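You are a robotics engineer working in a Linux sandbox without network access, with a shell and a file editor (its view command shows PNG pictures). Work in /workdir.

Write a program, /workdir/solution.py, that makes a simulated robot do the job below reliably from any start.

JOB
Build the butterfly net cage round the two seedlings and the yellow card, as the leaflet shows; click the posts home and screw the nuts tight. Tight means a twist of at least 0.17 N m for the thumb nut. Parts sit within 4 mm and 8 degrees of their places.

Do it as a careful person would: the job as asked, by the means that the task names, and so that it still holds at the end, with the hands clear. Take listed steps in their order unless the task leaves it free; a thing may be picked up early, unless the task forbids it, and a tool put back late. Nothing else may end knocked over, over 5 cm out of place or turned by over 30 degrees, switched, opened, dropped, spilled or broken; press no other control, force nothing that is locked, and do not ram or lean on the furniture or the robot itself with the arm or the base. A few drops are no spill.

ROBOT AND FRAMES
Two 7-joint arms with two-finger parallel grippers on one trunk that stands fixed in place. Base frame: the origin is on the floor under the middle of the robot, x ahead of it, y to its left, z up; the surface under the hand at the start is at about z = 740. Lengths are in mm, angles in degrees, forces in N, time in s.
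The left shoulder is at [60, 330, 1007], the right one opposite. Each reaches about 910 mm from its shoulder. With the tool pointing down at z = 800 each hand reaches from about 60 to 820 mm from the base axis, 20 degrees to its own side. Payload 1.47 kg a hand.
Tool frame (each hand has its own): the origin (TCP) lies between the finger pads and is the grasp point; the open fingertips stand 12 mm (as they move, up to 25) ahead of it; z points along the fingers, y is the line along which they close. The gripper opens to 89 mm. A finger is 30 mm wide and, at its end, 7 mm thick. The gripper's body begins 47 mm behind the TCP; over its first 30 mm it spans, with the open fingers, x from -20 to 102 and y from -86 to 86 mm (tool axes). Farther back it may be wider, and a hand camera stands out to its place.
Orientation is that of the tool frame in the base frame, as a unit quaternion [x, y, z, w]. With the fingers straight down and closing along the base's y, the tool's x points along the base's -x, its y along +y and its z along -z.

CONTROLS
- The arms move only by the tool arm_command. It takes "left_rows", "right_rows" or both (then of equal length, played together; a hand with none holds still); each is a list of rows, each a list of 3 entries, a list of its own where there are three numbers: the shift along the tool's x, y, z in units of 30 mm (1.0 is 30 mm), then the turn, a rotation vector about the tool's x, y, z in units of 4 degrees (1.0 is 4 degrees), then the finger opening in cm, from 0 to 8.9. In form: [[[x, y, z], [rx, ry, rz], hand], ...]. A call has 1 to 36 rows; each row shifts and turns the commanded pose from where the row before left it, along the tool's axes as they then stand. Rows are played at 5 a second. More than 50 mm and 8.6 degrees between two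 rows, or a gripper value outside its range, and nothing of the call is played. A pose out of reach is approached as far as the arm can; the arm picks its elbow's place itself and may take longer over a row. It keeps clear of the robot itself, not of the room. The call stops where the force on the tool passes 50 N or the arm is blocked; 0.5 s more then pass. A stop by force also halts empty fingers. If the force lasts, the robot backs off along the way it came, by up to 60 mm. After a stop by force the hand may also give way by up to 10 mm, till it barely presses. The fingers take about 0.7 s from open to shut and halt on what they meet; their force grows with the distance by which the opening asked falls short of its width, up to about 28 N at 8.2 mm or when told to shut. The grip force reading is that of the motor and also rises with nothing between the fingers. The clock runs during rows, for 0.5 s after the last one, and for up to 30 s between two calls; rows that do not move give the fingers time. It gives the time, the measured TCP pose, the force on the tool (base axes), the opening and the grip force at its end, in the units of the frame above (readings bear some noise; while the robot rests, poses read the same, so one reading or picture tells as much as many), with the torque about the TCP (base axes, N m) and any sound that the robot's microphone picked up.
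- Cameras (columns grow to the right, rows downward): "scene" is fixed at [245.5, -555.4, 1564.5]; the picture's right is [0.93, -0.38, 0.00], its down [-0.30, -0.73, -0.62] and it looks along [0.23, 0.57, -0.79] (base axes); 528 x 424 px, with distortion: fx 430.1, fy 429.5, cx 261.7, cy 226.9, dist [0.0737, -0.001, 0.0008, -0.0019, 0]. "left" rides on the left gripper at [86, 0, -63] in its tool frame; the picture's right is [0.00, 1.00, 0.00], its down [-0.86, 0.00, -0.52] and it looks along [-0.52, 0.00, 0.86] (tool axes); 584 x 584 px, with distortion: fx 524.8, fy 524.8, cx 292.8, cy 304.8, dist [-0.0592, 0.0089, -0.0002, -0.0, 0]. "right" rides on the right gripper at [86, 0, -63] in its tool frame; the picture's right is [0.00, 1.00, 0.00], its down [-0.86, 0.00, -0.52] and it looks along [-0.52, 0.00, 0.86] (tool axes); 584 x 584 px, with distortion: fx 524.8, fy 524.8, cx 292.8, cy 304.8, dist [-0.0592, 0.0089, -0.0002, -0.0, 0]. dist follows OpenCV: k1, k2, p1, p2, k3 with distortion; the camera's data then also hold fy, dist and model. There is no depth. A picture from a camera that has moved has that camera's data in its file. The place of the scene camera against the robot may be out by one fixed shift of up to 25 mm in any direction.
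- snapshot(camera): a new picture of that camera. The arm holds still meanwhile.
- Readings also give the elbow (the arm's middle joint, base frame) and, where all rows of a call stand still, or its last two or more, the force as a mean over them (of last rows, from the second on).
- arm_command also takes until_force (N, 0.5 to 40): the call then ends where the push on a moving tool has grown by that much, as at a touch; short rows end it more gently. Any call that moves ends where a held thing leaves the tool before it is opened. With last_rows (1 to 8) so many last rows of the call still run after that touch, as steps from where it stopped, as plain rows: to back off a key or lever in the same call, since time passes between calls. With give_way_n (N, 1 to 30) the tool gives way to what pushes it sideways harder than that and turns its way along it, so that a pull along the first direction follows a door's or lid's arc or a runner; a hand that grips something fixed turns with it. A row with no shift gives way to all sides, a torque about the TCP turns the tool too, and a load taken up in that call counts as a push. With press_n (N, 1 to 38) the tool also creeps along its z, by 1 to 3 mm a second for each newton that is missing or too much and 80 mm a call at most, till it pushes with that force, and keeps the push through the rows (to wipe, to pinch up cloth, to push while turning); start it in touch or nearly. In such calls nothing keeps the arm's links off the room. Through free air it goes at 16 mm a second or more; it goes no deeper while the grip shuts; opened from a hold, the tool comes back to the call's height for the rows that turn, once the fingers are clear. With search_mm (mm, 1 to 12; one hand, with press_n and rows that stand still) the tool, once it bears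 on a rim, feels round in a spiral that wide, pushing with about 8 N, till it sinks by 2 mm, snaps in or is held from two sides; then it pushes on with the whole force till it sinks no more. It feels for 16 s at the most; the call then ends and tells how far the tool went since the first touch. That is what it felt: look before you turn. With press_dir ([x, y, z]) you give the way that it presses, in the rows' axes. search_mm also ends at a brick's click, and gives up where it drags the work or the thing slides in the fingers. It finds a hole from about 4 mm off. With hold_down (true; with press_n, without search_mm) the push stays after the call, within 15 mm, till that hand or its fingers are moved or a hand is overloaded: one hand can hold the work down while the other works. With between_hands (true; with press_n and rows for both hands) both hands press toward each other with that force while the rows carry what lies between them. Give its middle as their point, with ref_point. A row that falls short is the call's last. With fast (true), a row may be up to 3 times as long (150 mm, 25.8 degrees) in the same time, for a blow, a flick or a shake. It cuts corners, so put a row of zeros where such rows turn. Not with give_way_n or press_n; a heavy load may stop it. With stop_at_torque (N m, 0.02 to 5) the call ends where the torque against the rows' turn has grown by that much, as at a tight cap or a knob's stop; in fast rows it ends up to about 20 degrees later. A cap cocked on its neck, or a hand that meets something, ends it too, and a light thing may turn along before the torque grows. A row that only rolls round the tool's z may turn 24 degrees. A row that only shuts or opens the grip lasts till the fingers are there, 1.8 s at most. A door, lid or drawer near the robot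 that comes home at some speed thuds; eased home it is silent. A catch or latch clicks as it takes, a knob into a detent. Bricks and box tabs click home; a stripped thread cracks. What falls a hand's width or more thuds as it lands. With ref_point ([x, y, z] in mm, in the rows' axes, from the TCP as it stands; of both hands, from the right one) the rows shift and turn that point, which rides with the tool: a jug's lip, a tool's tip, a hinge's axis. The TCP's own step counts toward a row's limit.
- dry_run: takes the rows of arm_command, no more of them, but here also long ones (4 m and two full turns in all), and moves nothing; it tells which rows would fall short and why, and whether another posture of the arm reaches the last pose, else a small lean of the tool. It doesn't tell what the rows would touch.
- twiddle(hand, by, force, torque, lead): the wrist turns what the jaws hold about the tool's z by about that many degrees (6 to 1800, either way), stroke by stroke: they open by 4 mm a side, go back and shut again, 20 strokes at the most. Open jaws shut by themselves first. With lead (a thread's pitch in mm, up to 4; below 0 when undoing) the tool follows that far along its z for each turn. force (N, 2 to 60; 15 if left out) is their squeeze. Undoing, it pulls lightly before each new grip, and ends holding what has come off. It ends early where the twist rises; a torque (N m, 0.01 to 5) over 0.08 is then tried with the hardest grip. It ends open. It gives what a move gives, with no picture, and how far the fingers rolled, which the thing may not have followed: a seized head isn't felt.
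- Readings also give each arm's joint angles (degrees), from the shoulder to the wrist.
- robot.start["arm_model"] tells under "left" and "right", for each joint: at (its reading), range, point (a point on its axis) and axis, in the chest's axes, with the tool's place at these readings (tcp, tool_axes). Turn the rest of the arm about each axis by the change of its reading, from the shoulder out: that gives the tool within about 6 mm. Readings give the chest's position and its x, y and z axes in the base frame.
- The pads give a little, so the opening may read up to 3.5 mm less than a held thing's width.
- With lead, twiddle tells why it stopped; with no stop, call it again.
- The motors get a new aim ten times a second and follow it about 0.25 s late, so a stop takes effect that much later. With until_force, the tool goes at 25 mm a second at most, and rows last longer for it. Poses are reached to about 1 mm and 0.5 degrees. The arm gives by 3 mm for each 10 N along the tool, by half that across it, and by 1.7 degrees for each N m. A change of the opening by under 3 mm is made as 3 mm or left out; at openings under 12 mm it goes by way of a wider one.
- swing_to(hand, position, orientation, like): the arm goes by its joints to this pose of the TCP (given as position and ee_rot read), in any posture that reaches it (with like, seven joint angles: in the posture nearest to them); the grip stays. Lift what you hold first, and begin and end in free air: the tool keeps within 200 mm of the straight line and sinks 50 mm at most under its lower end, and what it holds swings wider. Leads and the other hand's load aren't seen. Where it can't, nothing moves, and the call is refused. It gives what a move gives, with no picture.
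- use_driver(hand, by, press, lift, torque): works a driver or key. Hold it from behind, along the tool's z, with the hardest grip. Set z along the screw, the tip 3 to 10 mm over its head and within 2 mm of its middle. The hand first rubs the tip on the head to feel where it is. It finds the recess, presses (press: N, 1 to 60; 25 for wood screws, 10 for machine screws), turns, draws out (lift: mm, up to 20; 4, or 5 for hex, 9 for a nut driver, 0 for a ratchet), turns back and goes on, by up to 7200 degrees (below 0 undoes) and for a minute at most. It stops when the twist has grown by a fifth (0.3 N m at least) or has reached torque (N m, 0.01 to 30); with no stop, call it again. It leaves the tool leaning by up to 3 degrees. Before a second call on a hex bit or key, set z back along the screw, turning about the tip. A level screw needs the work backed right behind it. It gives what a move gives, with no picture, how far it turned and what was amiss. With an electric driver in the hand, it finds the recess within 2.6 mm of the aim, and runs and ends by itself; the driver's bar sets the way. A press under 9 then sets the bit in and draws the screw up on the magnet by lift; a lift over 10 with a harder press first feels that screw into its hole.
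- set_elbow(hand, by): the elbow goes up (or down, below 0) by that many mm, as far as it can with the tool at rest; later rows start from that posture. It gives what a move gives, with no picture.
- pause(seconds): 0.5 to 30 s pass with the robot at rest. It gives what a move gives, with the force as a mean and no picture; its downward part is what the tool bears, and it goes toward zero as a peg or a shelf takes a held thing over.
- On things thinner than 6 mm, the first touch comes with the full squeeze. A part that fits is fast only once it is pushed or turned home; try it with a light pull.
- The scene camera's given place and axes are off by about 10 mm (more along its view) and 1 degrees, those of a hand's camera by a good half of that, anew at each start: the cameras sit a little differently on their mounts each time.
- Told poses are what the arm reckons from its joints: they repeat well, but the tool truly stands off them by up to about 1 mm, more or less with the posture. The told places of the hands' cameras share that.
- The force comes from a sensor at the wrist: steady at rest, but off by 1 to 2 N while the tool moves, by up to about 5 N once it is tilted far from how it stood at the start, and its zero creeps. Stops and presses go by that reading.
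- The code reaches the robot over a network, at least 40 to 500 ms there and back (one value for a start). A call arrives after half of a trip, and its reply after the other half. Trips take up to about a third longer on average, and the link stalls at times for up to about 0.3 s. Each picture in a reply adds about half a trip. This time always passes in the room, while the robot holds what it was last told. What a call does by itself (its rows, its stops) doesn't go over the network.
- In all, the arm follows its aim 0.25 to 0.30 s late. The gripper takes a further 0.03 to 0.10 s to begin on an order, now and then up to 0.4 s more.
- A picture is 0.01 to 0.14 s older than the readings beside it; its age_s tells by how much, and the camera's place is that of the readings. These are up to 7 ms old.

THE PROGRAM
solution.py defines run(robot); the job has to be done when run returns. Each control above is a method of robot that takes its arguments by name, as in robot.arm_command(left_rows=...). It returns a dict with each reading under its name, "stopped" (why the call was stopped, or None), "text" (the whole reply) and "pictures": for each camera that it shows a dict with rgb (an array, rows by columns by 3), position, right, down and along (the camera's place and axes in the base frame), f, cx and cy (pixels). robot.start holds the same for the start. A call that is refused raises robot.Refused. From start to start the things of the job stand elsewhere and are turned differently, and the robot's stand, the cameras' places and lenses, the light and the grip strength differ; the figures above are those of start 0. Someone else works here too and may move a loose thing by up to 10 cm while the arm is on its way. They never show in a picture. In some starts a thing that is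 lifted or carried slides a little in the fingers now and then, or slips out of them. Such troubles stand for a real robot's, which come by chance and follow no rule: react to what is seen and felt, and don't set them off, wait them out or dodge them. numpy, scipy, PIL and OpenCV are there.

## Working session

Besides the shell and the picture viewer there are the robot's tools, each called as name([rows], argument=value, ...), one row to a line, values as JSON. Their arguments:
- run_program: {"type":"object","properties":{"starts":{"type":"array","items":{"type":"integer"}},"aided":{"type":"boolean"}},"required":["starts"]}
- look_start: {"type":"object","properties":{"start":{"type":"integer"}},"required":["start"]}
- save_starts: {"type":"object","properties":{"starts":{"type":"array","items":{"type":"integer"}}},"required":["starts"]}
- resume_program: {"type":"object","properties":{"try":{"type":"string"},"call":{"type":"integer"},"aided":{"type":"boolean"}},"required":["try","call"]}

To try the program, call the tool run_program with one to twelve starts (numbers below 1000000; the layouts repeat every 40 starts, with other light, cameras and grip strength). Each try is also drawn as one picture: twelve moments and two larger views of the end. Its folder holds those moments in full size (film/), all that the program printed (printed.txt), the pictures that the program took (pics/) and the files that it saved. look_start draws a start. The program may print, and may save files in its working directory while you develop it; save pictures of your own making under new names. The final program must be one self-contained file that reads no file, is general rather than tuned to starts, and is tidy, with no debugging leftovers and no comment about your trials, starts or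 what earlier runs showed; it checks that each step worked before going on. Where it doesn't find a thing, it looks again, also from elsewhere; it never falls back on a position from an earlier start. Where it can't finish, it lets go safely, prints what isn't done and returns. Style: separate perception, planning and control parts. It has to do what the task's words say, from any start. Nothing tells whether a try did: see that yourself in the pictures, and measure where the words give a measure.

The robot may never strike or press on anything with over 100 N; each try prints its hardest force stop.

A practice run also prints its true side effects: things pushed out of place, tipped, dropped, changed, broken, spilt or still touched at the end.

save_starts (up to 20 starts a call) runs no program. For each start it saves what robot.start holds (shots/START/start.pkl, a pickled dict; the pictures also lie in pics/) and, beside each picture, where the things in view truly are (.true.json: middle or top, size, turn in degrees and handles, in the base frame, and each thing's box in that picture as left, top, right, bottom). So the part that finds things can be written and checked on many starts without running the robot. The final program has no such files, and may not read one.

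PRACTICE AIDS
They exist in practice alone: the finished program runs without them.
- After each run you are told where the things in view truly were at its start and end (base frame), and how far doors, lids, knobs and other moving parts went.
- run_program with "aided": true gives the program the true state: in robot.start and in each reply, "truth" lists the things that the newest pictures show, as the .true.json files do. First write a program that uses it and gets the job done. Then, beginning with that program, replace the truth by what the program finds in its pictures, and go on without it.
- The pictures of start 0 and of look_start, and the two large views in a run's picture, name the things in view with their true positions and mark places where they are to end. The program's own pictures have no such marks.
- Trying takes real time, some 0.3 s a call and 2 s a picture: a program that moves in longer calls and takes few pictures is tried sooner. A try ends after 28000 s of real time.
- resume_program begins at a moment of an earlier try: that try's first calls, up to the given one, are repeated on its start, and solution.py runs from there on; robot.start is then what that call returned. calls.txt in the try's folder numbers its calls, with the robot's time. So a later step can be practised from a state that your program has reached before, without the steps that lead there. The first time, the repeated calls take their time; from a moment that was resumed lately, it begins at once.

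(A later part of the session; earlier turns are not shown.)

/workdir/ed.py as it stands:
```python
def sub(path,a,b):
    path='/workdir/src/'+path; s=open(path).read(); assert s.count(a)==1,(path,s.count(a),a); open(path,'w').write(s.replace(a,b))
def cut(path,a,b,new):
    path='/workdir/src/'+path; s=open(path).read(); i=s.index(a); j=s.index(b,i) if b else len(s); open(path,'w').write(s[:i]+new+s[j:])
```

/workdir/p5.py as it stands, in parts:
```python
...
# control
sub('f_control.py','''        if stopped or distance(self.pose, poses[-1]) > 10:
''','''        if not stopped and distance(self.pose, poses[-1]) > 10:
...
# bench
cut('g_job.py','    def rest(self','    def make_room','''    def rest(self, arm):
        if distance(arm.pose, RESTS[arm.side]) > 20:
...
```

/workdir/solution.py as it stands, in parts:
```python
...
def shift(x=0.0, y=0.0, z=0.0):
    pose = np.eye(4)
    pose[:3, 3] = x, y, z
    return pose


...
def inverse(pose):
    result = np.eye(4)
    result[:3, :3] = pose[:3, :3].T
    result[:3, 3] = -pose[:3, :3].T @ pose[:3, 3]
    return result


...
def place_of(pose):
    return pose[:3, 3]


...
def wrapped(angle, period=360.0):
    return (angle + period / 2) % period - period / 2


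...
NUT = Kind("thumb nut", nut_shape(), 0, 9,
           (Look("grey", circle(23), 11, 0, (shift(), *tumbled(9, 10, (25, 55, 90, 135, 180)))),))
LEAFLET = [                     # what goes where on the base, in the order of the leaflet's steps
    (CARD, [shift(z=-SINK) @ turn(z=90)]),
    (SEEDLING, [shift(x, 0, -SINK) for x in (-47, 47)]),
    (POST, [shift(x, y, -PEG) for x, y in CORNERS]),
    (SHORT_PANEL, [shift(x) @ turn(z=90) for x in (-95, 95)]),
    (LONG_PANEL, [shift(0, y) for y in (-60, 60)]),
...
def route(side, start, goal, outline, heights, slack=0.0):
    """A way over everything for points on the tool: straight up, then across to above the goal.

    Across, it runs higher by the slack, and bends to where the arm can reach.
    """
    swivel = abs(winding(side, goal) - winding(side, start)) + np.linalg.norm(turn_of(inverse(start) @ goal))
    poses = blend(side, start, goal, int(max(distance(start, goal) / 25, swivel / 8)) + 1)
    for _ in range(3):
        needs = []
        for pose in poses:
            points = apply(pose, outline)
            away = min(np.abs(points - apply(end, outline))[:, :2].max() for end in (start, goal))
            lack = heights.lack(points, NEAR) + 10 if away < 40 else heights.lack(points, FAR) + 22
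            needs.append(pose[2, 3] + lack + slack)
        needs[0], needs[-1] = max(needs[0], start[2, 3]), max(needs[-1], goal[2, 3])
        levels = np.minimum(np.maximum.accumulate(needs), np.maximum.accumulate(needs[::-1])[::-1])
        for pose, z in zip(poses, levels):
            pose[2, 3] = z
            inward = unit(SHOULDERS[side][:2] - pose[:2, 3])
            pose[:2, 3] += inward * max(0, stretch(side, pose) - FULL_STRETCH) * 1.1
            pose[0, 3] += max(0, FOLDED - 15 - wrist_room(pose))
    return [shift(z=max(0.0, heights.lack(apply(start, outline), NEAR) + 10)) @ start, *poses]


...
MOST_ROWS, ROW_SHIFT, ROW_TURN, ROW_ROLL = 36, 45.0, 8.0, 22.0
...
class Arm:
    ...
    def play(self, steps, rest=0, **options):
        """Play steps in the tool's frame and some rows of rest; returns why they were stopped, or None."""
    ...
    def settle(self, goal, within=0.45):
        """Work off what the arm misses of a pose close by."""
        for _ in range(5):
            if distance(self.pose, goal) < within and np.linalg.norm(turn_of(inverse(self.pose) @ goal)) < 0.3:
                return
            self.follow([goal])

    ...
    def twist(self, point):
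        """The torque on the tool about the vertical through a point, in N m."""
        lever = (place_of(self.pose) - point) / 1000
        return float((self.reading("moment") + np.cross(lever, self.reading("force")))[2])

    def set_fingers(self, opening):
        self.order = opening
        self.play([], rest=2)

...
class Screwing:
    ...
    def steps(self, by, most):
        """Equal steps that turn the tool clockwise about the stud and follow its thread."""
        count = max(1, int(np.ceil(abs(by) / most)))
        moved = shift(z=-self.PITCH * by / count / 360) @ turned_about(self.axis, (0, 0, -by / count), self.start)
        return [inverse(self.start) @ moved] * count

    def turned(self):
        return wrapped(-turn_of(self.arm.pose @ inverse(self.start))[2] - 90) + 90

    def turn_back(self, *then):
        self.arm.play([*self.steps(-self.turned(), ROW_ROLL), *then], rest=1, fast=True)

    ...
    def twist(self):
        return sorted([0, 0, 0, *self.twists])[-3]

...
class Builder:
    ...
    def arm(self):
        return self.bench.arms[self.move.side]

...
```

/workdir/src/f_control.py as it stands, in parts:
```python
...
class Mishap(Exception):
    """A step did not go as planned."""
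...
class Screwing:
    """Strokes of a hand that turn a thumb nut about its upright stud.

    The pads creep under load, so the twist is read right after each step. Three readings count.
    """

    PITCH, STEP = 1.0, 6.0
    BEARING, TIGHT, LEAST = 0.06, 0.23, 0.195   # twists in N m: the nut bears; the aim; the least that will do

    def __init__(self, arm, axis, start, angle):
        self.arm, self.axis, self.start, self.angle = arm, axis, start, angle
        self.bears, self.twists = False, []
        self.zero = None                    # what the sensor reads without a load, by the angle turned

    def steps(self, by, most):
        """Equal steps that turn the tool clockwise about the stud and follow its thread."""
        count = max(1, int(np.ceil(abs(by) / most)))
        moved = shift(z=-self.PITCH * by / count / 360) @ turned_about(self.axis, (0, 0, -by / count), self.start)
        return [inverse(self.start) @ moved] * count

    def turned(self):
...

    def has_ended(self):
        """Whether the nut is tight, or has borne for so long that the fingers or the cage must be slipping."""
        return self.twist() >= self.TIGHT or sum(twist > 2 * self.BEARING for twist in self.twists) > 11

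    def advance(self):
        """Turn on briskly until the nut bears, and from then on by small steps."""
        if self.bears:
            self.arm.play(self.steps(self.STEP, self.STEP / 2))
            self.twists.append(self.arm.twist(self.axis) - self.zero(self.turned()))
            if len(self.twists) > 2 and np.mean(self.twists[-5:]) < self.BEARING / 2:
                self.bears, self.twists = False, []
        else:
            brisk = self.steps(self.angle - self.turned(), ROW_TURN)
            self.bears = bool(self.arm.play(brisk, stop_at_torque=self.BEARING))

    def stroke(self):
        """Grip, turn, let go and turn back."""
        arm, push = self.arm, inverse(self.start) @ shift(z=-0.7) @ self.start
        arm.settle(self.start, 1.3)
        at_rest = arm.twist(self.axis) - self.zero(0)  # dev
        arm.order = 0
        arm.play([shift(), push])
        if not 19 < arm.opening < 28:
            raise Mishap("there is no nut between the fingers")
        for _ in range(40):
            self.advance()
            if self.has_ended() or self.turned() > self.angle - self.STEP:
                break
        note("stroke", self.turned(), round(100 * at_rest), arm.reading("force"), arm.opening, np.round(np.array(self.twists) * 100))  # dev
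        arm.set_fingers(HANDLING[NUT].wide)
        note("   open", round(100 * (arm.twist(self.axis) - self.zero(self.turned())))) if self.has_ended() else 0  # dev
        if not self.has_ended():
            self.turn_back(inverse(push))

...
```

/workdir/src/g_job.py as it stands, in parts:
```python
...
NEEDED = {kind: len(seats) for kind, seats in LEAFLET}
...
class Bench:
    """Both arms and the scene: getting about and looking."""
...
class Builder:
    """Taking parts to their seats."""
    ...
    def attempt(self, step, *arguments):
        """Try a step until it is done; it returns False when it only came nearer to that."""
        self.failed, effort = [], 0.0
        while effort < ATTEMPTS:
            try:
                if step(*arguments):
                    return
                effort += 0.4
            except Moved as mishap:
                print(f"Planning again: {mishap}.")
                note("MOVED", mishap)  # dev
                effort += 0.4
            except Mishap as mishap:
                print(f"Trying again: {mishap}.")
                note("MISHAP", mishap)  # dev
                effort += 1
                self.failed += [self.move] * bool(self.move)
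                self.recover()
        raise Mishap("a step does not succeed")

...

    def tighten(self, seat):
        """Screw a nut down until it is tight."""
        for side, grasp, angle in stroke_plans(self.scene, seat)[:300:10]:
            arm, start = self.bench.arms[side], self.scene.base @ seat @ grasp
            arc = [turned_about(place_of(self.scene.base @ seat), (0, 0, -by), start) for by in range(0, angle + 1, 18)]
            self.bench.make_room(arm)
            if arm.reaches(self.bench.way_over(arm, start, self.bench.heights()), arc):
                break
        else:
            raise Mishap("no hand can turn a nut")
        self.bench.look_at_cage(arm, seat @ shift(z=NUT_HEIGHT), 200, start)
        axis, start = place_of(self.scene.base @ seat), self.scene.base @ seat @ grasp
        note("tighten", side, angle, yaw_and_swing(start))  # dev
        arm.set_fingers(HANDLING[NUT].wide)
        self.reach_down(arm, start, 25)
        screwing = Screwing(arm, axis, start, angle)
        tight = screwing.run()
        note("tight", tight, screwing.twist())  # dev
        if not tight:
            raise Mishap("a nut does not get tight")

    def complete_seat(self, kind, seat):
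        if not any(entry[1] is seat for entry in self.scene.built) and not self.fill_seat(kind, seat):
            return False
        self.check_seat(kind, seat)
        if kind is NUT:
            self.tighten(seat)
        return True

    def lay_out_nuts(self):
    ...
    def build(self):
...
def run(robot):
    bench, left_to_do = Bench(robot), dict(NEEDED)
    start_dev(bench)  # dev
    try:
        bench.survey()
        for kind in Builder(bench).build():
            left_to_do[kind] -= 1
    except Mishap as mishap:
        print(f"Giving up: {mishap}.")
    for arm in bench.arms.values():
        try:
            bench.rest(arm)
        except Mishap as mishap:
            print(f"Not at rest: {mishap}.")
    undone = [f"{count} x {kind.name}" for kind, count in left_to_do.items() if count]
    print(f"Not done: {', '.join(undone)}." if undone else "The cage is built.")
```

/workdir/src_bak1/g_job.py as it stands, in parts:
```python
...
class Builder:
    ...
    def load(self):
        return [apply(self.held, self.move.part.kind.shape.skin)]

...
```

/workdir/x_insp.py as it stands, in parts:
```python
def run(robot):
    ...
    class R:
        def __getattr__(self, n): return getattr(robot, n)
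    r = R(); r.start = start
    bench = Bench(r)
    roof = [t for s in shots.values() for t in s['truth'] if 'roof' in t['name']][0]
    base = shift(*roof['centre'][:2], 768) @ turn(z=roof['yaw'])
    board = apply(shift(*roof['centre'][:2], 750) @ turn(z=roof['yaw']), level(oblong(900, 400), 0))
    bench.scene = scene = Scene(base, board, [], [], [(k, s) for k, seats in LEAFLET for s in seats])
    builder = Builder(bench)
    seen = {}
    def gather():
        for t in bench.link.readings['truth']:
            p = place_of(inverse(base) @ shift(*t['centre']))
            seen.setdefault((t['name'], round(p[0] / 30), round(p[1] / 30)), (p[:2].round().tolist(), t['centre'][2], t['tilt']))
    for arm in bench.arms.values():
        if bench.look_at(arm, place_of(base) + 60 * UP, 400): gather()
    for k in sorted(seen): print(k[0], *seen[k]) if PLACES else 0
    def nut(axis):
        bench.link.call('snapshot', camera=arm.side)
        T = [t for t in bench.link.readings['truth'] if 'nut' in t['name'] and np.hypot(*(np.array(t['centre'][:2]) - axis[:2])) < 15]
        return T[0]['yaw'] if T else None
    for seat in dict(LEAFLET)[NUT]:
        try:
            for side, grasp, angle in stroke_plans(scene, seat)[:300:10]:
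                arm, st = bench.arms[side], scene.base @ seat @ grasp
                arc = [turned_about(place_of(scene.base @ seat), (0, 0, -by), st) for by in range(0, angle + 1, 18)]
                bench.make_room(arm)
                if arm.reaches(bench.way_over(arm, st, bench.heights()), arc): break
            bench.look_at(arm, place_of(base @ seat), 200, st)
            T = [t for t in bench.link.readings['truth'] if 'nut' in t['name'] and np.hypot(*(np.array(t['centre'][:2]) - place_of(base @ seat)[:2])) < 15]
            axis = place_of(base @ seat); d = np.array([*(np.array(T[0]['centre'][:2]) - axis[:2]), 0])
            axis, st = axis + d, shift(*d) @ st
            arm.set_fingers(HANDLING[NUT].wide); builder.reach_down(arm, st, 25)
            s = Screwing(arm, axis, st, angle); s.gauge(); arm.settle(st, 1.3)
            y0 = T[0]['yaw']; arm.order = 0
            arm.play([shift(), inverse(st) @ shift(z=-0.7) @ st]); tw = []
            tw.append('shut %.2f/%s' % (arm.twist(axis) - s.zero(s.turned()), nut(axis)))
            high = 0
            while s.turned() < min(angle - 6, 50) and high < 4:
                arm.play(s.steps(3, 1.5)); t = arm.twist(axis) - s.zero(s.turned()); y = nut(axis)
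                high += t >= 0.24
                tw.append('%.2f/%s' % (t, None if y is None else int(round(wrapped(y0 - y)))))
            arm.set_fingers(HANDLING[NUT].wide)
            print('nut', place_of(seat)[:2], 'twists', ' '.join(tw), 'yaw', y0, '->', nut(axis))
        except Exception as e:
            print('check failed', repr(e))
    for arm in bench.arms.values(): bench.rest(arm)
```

```bash
cd /workdir; cp sol_056.py solution.py; cp -r src src_bak8; for r in runs/053_start{281,283,285,290,299,260,262,267}; do echo == $r; grep -h "tighten\|stroke\|tight \|   open" $r/log.txt | awk '/tighten/{print} /stroke/ && !/\[\]$/{print} /tight /{print}' | cut -c1-190; done | head -150; grep -n "NUT:" -A4 src/e_plan.py; grep -n "def nut_shape" -A8 src/b_kit.py; grep -n "^NUT" src/b_kit.py
```

```text
== runs/053_start281
#667 t1005 tighten left 144 -108.75 [-0. -0.  0.]
#748 t1168 stroke 143.59 0 [ 0.2  0.5 -0.5] 24.70 [ 7. 10. 14.]
#757 t1180 stroke 29.30 -1 [-1.5  1.4  2.3] 23.90 [ 7. 10. 14. 17. 20. 24. 27. 24.]
#758 t1181 tight True 0.24
#806 t1256 tighten left 108 -145.28 [ 12.5 -18.1   0. ]
#903 t1425 stroke 68.13 1 [-0.7 -3.3 -0.4] 23.90 [15. 22. 24. 24. 32.]
#904 t1426 tight True 0.24
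#950 t1495 tighten left 144 -111.04 [-0. -0.  0.]
#1024 t1659 stroke 140.98 0 [ 0.1  0.  -0.3] 24.70 [ 7.  9.  5. 14.]
#1036 t1674 stroke 35.24 0 [ 0.1  0.  -0.2] 24.70 [ 7.  9.  5. 14. 17. 14. 20. 24. 25. 24.]
#1037 t1676 tight True 0.24
#1085 t1752 tighten right 144 -75.48 [-0. -0.  0.]
#1182 t1936 stroke 67.43 1 [-0.2  0.7  0.8] 23.10 [ 6. 13. 18. 21. 19. 14.  5. 24. 29. 31.]
#1183 t1938 tight True 0.24
== runs/053_start283
#607 t1061 tighten left 144 -108.64 [-0.  0.  0.]
#678 t1233 stroke 139.92 -1 [ 0.9  0.  -0.4] 24.80 [ 5.  4. 11.]
#687 t1247 stroke 29.42 0 [0.8 0.6 2.2] 24.80 [ 5.  4. 11. 14. 19. 24. 26. 26.]
#688 t1249 tight True 0.24
#737 t1340 tighten left 108 -145.41 [ 12.5 -18.1   0. ]
#841 t1546 stroke 87.20 3 [ 0.  -1.2 -0.3] 23.10 [17. 18. 19.  8. 24. 37. 42.]
#842 t1548 tight True 0.24
#886 t1620 tighten left 144 -110.45 [-0.  0.  0.]
#961 t1801 stroke 140.58 0 [ 0.6 -0.3 -0.8] 23.10 [-3. 14.]
#975 t1823 stroke 59.33 -1 [0.3 0.2 0. ] 23.10 [-3. 14.  4. 12. 15. 11. 18. 13. 23. 27. 31. 39.]
#976 t1824 tight True 0.27
#1023 t1911 tighten right 144 -74.71 [-0.  0.  0.]
#1114 t2112 stroke 60.01 1 [-0.9 -0.6  0.1] 24.40 [13. 17. 20. 23. 26. 32. 34.]
#1115 t2114 tight True 0.26
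== runs/053_start285
#667 t852 tighten left 144 -108.58 [-0.  0.  0.]
#751 t1008 stroke 141.47 -1 [ 0.1  0.2 -0.7] 24.40 [9.]
#761 t1020 stroke 35.42 -1 [-0.6 -0.6  2.8] 23.50 [ 9. 10. 14. 19. 26. 26. 36.]
#762 t1021 tight True 0.26
#815 t1098 tighten left 108 -144.87 [ 12.7 -18.    0. ]
#928 t1266 stroke 82.74 0 [-3.8 -3.2  0.3] 23.20 [13. 12. -6. 13. 23. 22. 27. 35. 33.]
#929 t1267 tight True 0.27
#974 t1324 tighten left 144 -109.84 [-0.  0.  0.]
#1046 t1472 stroke 142.50 0 [-0.6 -1.1 -0.5] 24.90 [ 6. 11. 11.  8.]
#1058 t1486 stroke 47.20 -1 [-0.5 -1.1 -0.4] 24.40 [ 6. 11. 11.  8. 18. 18. 21. 20. 25. 29. 19. 36.]
#1059 t1487 tight True 0.25
#1107 t1564 tighten left 144 -131.60 [-0.  0.  0.]
#1195 t1731 stroke 73.94 1 [-0.7 -0.7  0. ] 23.20 [ 9.  8. 17. 12. -0. -0. 22. 29. 29. 37.]
#1196 t1732 tight True 0.29
== runs/053_start290
#731 t1137 tighten left 108 -145.47 [ 4.5 -6.6  0. ]
#768 t1202 stroke 106.36 0 [0.1 0.7 1.2] 24.10 [ 0. -0.]
#855 t1362 stroke 93.09 1 [-1.  -1.5  1.3] 23.30 [ 7.  8. 11. 15. 17. 15.  5. -5. 22. 32. 29. 45.]
#856 t1363 tight True 0.29
#898 t1436 tighten right 108 -111.05 [14.  -5.4  0. ]
#1020 t1649 stroke 86.61 1 [-2.3 -1.   0.3] 24.10 [ 5.  7. 10. 15. 14. 15. 23. 17. 29. 31. 30.]
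#1021 t1651 tight True 0.29
#1068 t1728 tighten left 144 -129.87 [-0.  0.  0.]
#1155 t1912 stroke 138.67 -1 [-0.6 -0.6  0.9] 24.80 [ 5.  8. 10.]
#1175 t1938 stroke 71.23 -1 [-0.6 -0.2  0.6] 23.30 [ 5.  8. 10. 11. 10. 16. 18. 17.  8. -1. 23. 27. 18. 22. 29.]
#1176 t1939 tight True 0.23
#1225 t2016 tighten left 144 -147.91 [-0.  0.  0.]
#1318 t2206 stroke 70.52 -1 [-1.  -1.  -0.1] 23.30 [ 4.  4. 11. 12. 22. 24. 19. 30. 32.]
#1319 t2208 tight True 0.24
== runs/053_start299
#643 t996 tighten left 108 -145.15 [ 4.6 -6.6  0. ]
#762 t1218 stroke 82.01 -1 [ 1.8  1.  -0.9] 23.20 [ 9.  9. 12. 16. 22. 17.  5. 15. 28. 27. 30.]
#763 t1219 tight True 0.27
#804 t1292 tighten right 108 -109.96 [20.7 -7.5  0. ]
#905 t1472 stroke 70.04 -1 [-2.9 -1.4  0.8] 23.90 [15. 17. 22. 17. 27. 27. 37.]
#906 t1474 tight True 0.27
#954 t1550 tighten left 144 -128.57 [-0. -0.  0.]
#1025 t1712 stroke 139.81 1 [ 0.  -0.1 -0.4] 24.80 [ 8.  6. 10.]
#1042 t1734 stroke 53.84 2 [-0.7  0.3  0. ] 23.20 [ 8.  6. 10. 10. 17. 18. 24. 24. 21. 14.  9. 27.]
#1043 t1736 tight True 0.24
#1086 t1802 tighten left 144 -146.46 [-0. -0.  0.]
#1177 t1990 stroke 71.72 -1 [-0.3  0.1 -0.3] 23.20 [ 7. 15.  9. 11. 15. 19. 26. 20. 26. 31.]
#1178 t1992 tight True 0.26
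== runs/053_start260
#608 t874 tighten left 144 -126.64 [-0.  0.  0.]
#686 t1034 stroke 138.42 -1 [-0.7 -1.3  0.4] 23.10 [5. 8. 4.]
#696 t1047 stroke 35.31 -1 [-0.3 -1.1  2.6] 23.10 [ 5.  8.  4. 10. 15. 18. 23. 25. 27.]
#697 t1048 tight True 0.23
#740 t1122 tighten right 108 -90.95 [ 8.  -0.1  0. ]
#846 t1303 stroke 86.07 -1 [-1.4 -3.6 -0.2] 23.10 [ 5.  6.  8. 10. 13. 22. 19. 18. 26. 34. 36.]
#847 t1305 tight True 0.26
#890 t1371 tighten left 144 -127.13 [-0.  0.  0.]
#983 t1552 stroke 143.85 0 [ 0.5 -0.6 -0.1] 23.10 [ 4.  5.  8. -2.  6.]
#996 t1568 stroke 53.45 1 [ 0.  -0.4 -0.2] 23.10 [ 4.  5.  8. -2.  6.  2. 10. 14. 18. 21. 23. 29. 30. 26.]
#997 t1569 tight True 0.26
#1053 t1660 tighten right 144 -73.45 [-0.  0.  0.]
#1142 t1836 stroke 55.47 -1 [-0.7 -0.3  0. ] 24.70 [ 8. 10. 14. 21. 28. 26. 30.]
#1143 t1838 tight True 0.26
== runs/053_start262
#624 t911 tighten right 144 -89.78 [-0.  0.  0.]
#691 t1057 stroke 141.30 -1 [ 0.1 -1.3  0.3] 24.80 [ 8.  6. 13.]
#705 t1074 stroke 59.62 -1 [ 0.1 -1.2  0.6] 23.10 [ 8.  6. 13. 18. 22. 24. 17.  8. 18. 22. 21. 37. 30.]
#706 t1075 tight True 0.24
#755 t1158 tighten right 144 -71.71 [-0.  0.  0.]
#825 t1308 stroke 142.47 1 [-0.1 -0.8  1.6] 24.80 [ 5.  7.  9. 18.]
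#838 t1324 stroke 35.28 1 [ 0.1 -1.2  2.6] 24.50 [ 5.  7.  9. 18. 22. 21. 20. 28. 31. 35.]
#839 t1325 tight True 0.28
#887 t1409 tighten left 144 -161.83 [-0.  0.  0.]
#959 t1558 stroke 142.22 0 [-1.2  2.2  1.2] 24.80 [1. 5. 6. 9.]
#979 t1581 stroke 71.40 0 [-2.1 -0.7 -0.2] 23.10 [ 1.  5.  6.  9. 17. 17. 22. 24. 19. 13.  4. 22. 12. 22. 23. 40.]
#980 t1582 tight True 0.23
#1034 t1679 tighten left 144 -145.10 [-0.  0.  0.]
#1136 t1872 stroke 108.23 -1 [ 3.4  1.2 -0.2] 23.10 [12. 11. 19.  5. 14.  2. 16. 12. 25. 31. 36.]
#1137 t1874 tight True 0.25
== runs/053_start267
#978 t1764 tighten left 144 -143.73 [ 0.  0. -0.]
#1049 t1929 stroke 142.78 1 [ 0.7 -0.2 -0.7] 24.80 [6. 6.]
#1060 t1944 stroke 41.66 1 [0.6 0.7 1.2] 24.80 [ 6.  6. 11. 15. 20. 21. 25. 33. 28.]
#1061 t1946 tight True 0.25
#1106 t2027 tighten left 144 -125.32 [ 0.  0. -0.]
#1185 t2205 stroke 141.60 1 [ 0.3  0.2 -0.5] 23.20 [ 2. 10. 12.  9.]
#1198 t2223 stroke 47.34 0 [0.3 0.  2.2] 23.20 [ 2. 10. 12.  9.  3. 17. 20. 20. 20. 25. 28. 39.]
#1199 t2225 tight True 0.25
#1245 t2312 tighten right 144 -71.44 [ 0.  0. -0.]
#1314 t2475 stroke 143.00 1 [-2.6  0.9 -0.2] 23.60 [ 8. 11. 13. 18.]
#1324 t2489 stroke 35.23 2 [-2.4  0.8  2.5] 23.20 [ 8. 11. 13. 18. 16. 20. 22. 30. 28. 28.]
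#1325 t2491 tight True 0.28
#1370 t2585 tighten left 144 -125.23 [ 0.  0. -0.]
#1464 t2780 stroke 79.73 -1 [ 1.5  1.  -0.3] 23.20 [10.  4. 16. 10. 11. 24. 26. 13. 12.  4. -8. 29.]
#1465 t2782 tight True 0.24
164:    NUT: Handling(25, 0, 40, 9.5, ((0, 6.5), (7, 5), (-7, 5), (0, 4), (10.5, 4), (-10.5, 4)), ANY_LEANS, 18,
165-                  STUD - ROOF_PLATE, 5, 6, aside=14),
166-}
167-
168-
--
200:    NUT: [replace(HANDLING[NUT], pads=(*HANDLING[NUT].pads, (0, 2), (0, 0.5)), seats=False)],
201-}
202-HALFWAY = {                     # poses over the ground from which they can be stood up
203-    SEEDLING: [shift(z=1) @ turn(z=yaw) @ SEEDLING.looks[1].poses[0] for yaw in (120, -120, 180, 60)],
204-    POST: [shift(z=11) @ turn(x=by) @ shift(z=-62) for by in (90, -90)],
205:    NUT: [shift(z=12.2) @ turn(y=90) @ shift(z=-9.5) @ turn(z=by) for by in (0, 180)],
206-}
207-
208-
209-def is_upright(part):
206:def nut_shape():
207-    shape = Shape(2.0).add_solid(circle(14.6), 0, 4, "dark", outline="sides bottom")
208-    shape.add_solid(circle(24.3, sides=30), 4, NUT_HEIGHT, "dark", outline=ALL_EDGES)
209-    for z in (0, NUT_HEIGHT):
210-        shape.add_patch(circle(6.3, sides=12), z, "dark")
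211-    return shape
212-
213-
214-def block(ring, low, high):
268:NUT = Kind("thumb nut", nut_shape(), 0, 9,
```

```bash
cd /workdir; python3 - <<'E'
s=open('x_insp.py').read()
a=s.index("            y0 = T[0]['yaw']"); b=s.index("        except Exception as e:")
s=s[:a]+'''            y0 = T[0]['yaw']; push = inverse(st) @ shift(z=-0.7) @ st
            def rel():
                y = nut(axis)
                return None if y is None else int(round(wrapped(y0 - y)))
            arm.play(s.steps(angle, ROW_ROLL), rest=1, fast=True); arm.order = 0; arm.play([], rest=2)
            arm.play(s.steps(-min(angle, 110), 4)); arm.set_fingers(40); s.turn_back()
            print('nut', place_of(seat)[:2], side, angle, 'undone to', rel())
            for stroke in range(2 if angle > 120 else 3):
                arm.settle(st, 1.3); arm.order = 0; arm.play([shift(), push]); tw = []
                while s.turned() < angle - 6:
                    arm.play(s.steps(6, 3)); t = arm.twist(axis) - s.zero(s.turned()); heard = bench.link.readings.get('heard')
                    tw.append('%s:%d%s' % (rel(), round(100 * t), heard or ''))
                arm.set_fingers(40); s.turn_back(inverse(push))
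                print('  ', ' '.join(tw), 'roof', [t['yaw'] for t in bench.link.readings.get('truth', []) if 'roof' in t['name']])
'''+s[b:]
open('x_curve.py','w').write(s)
E
(cat sol_056.py x_curve.py; echo "PLACES = False") > solution.py; python3 -m py_compile solution.py
```

```text
(no output)
```

resume_program(try="056_start302", call=1163, aided=true)

```text
start 302: the program ran to its end; ended at 2777 s after 582 calls; force stops 0; side effects: none; picture: runs/059_start302/film.png
truly, at the start (base frame, mm): yellow pest card middle [489.0, -435.0, 789.0], turned -90.0 degrees; cauliflower seedling middle [446.0, 107.0, 794.0], turned 78.0 degrees; cauliflower seedling middle [353.0, -87.0, 794.0], turned -12.0 degrees; long net panel middle [629.0, -340.0, 799.0], turned -90.0 degrees; long net panel middle [574.0, -340.0, 799.0], turned -90.0 degrees; short net panel middle [519.0, -305.0, 799.0], turned -90.0 degrees; short net panel middle [464.0, -305.0, 799.0], turned -90.0 degrees; net roof middle [579.0, 205.0, 771.0], turned -90.0 degrees; corner post middle [379.0, -240.0, 814.0], turned -90.0 degrees; corner post middle [379.0, -305.0, 814.0], turned -90.0 degrees; corner post middle [379.0, -370.0, 814.0], turned -90.0 degrees; corner post middle [379.0, -435.0, 814.0], turned -90.0 degrees; thumb nut middle [408.0, 216.0, 757.0], turned -156.0 degrees; thumb nut middle [359.0, 283.0, 757.0], turned 71.0 degrees; thumb nut middle [381.0, 38.0, 757.0], turned 156.0 degrees; thumb nut middle [331.0, 331.0, 757.0], turned -170.0 degrees
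truly, at the end (base frame, mm): yellow pest card middle [533.0, -58.0, 794.0], turned -16.0 degrees; cauliflower seedling middle [546.0, -16.0, 799.0], turned 77.0 degrees; cauliflower seedling middle [521.0, -107.0, 799.0], turned -27.0 degrees; long net panel middle [475.0, -45.0, 817.0], turned 74.0 degrees; long net panel middle [591.0, -77.0, 817.0], turned 74.0 degrees; short net panel middle [507.0, -152.0, 817.0], turned 164.0 degrees; short net panel middle [558.0, 30.0, 817.0], turned 165.0 degrees; net roof middle [534.0, -62.0, 880.0], turned -106.0 degrees; corner post middle [616.0, 14.0, 819.0], turned -16.0 degrees; corner post middle [449.0, -136.0, 820.0], turned -106.0 degrees; corner post middle [501.0, 46.0, 819.0], turned 74.0 degrees; corner post middle [565.0, -169.0, 819.0], turned -16.0 degrees; thumb nut middle [565.0, -169.0, 879.0], turned 26.0 degrees; thumb nut middle [449.0, -136.0, 879.0], turned 9.0 degrees
nut [-95. -60.] left 144 undone to -109
   -103:1 -97:2 -91:2 -85:1 -78:2 -71:0 -65:1 -59:-3 -52:3 -46:7 -40:3 -33:10 -28:3 -21:11 -16:26 -10:26 -4:27 2:24 6:38 10:39 11:26 11:23 11:16 11:13 roof [-92.0]
   12:15 12:7 12:10 14:21 19:51 24:45 25:39 25:31 26:29 26:21 26:15 26:7 26:24 27:46 27:40 28:32 28:24 28:23 28:13 28:4 28:28 29:48 30:38 30:36 roof [-92.0]
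nut [-95.  60.] right 144 undone to -111
   -105:2 -99:2 -93:2 -87:-1 -81:0 -75:0 -69:3 -63:3 -57:2 -51:2 -45:1 -39:1 -33:1 -27:-1 -21:2 -15:3 -9:5 -3:0 3:7 9:19 15:18 21:22 26:23 32:29 roof [-92.0]
   32:8 36:32 41:36 46:40 52:47 57:57 59:40 60:30 60:29 60:22 60:19 60:9 60:-1 61:45 62:43 63:37 63:31 63:24 63:15 63:12 63:-3 64:49 64:36 65:36 roof [-93.0]
nut [ 95. -60.] left 144 undone to -110
   -103:2 -97:2 -90:1 -84:3 -78:1 -72:1 -65:2 -60:1 -53:1 -47:1 -41:2 -35:5 -29:7 -23:11 -18:17 -11:22 -6:21 0:23 6:32 12:33 18:37 24:39 30:50 35:53 roof [-94.0]
   36:31 39:51 39:39 40:40 40:27 41:25 41:17 41:7 41:5 41:36 44:43 45:37 46:30 46:29 46:23 46:15 46:6 47:38 51:38 52:46 52:34 52:33 52:25 52:18 roof [-99.0]
nut [95. 60.] right 144 undone to -111
   -104:1 -98:3 -92:1 -86:1 -80:1 -74:0 -68:0 -62:2 -56:2 -50:1 -44:2 -38:1 -32:2 -26:3 -20:2 -14:5 -8:12 -2:4 4:18 10:15 15:26 21:30 27:26 33:37 roof [-100.0]
   33:20 37:42 42:43 48:43 53:40 56:41 57:43 57:34 58:30 58:19 58:14 58:3 58:35 59:44 60:35 60:31 61:26 61:22 61:9 61:-3 61:36 65:23 66:40 66:35 roof [-106.0]
```

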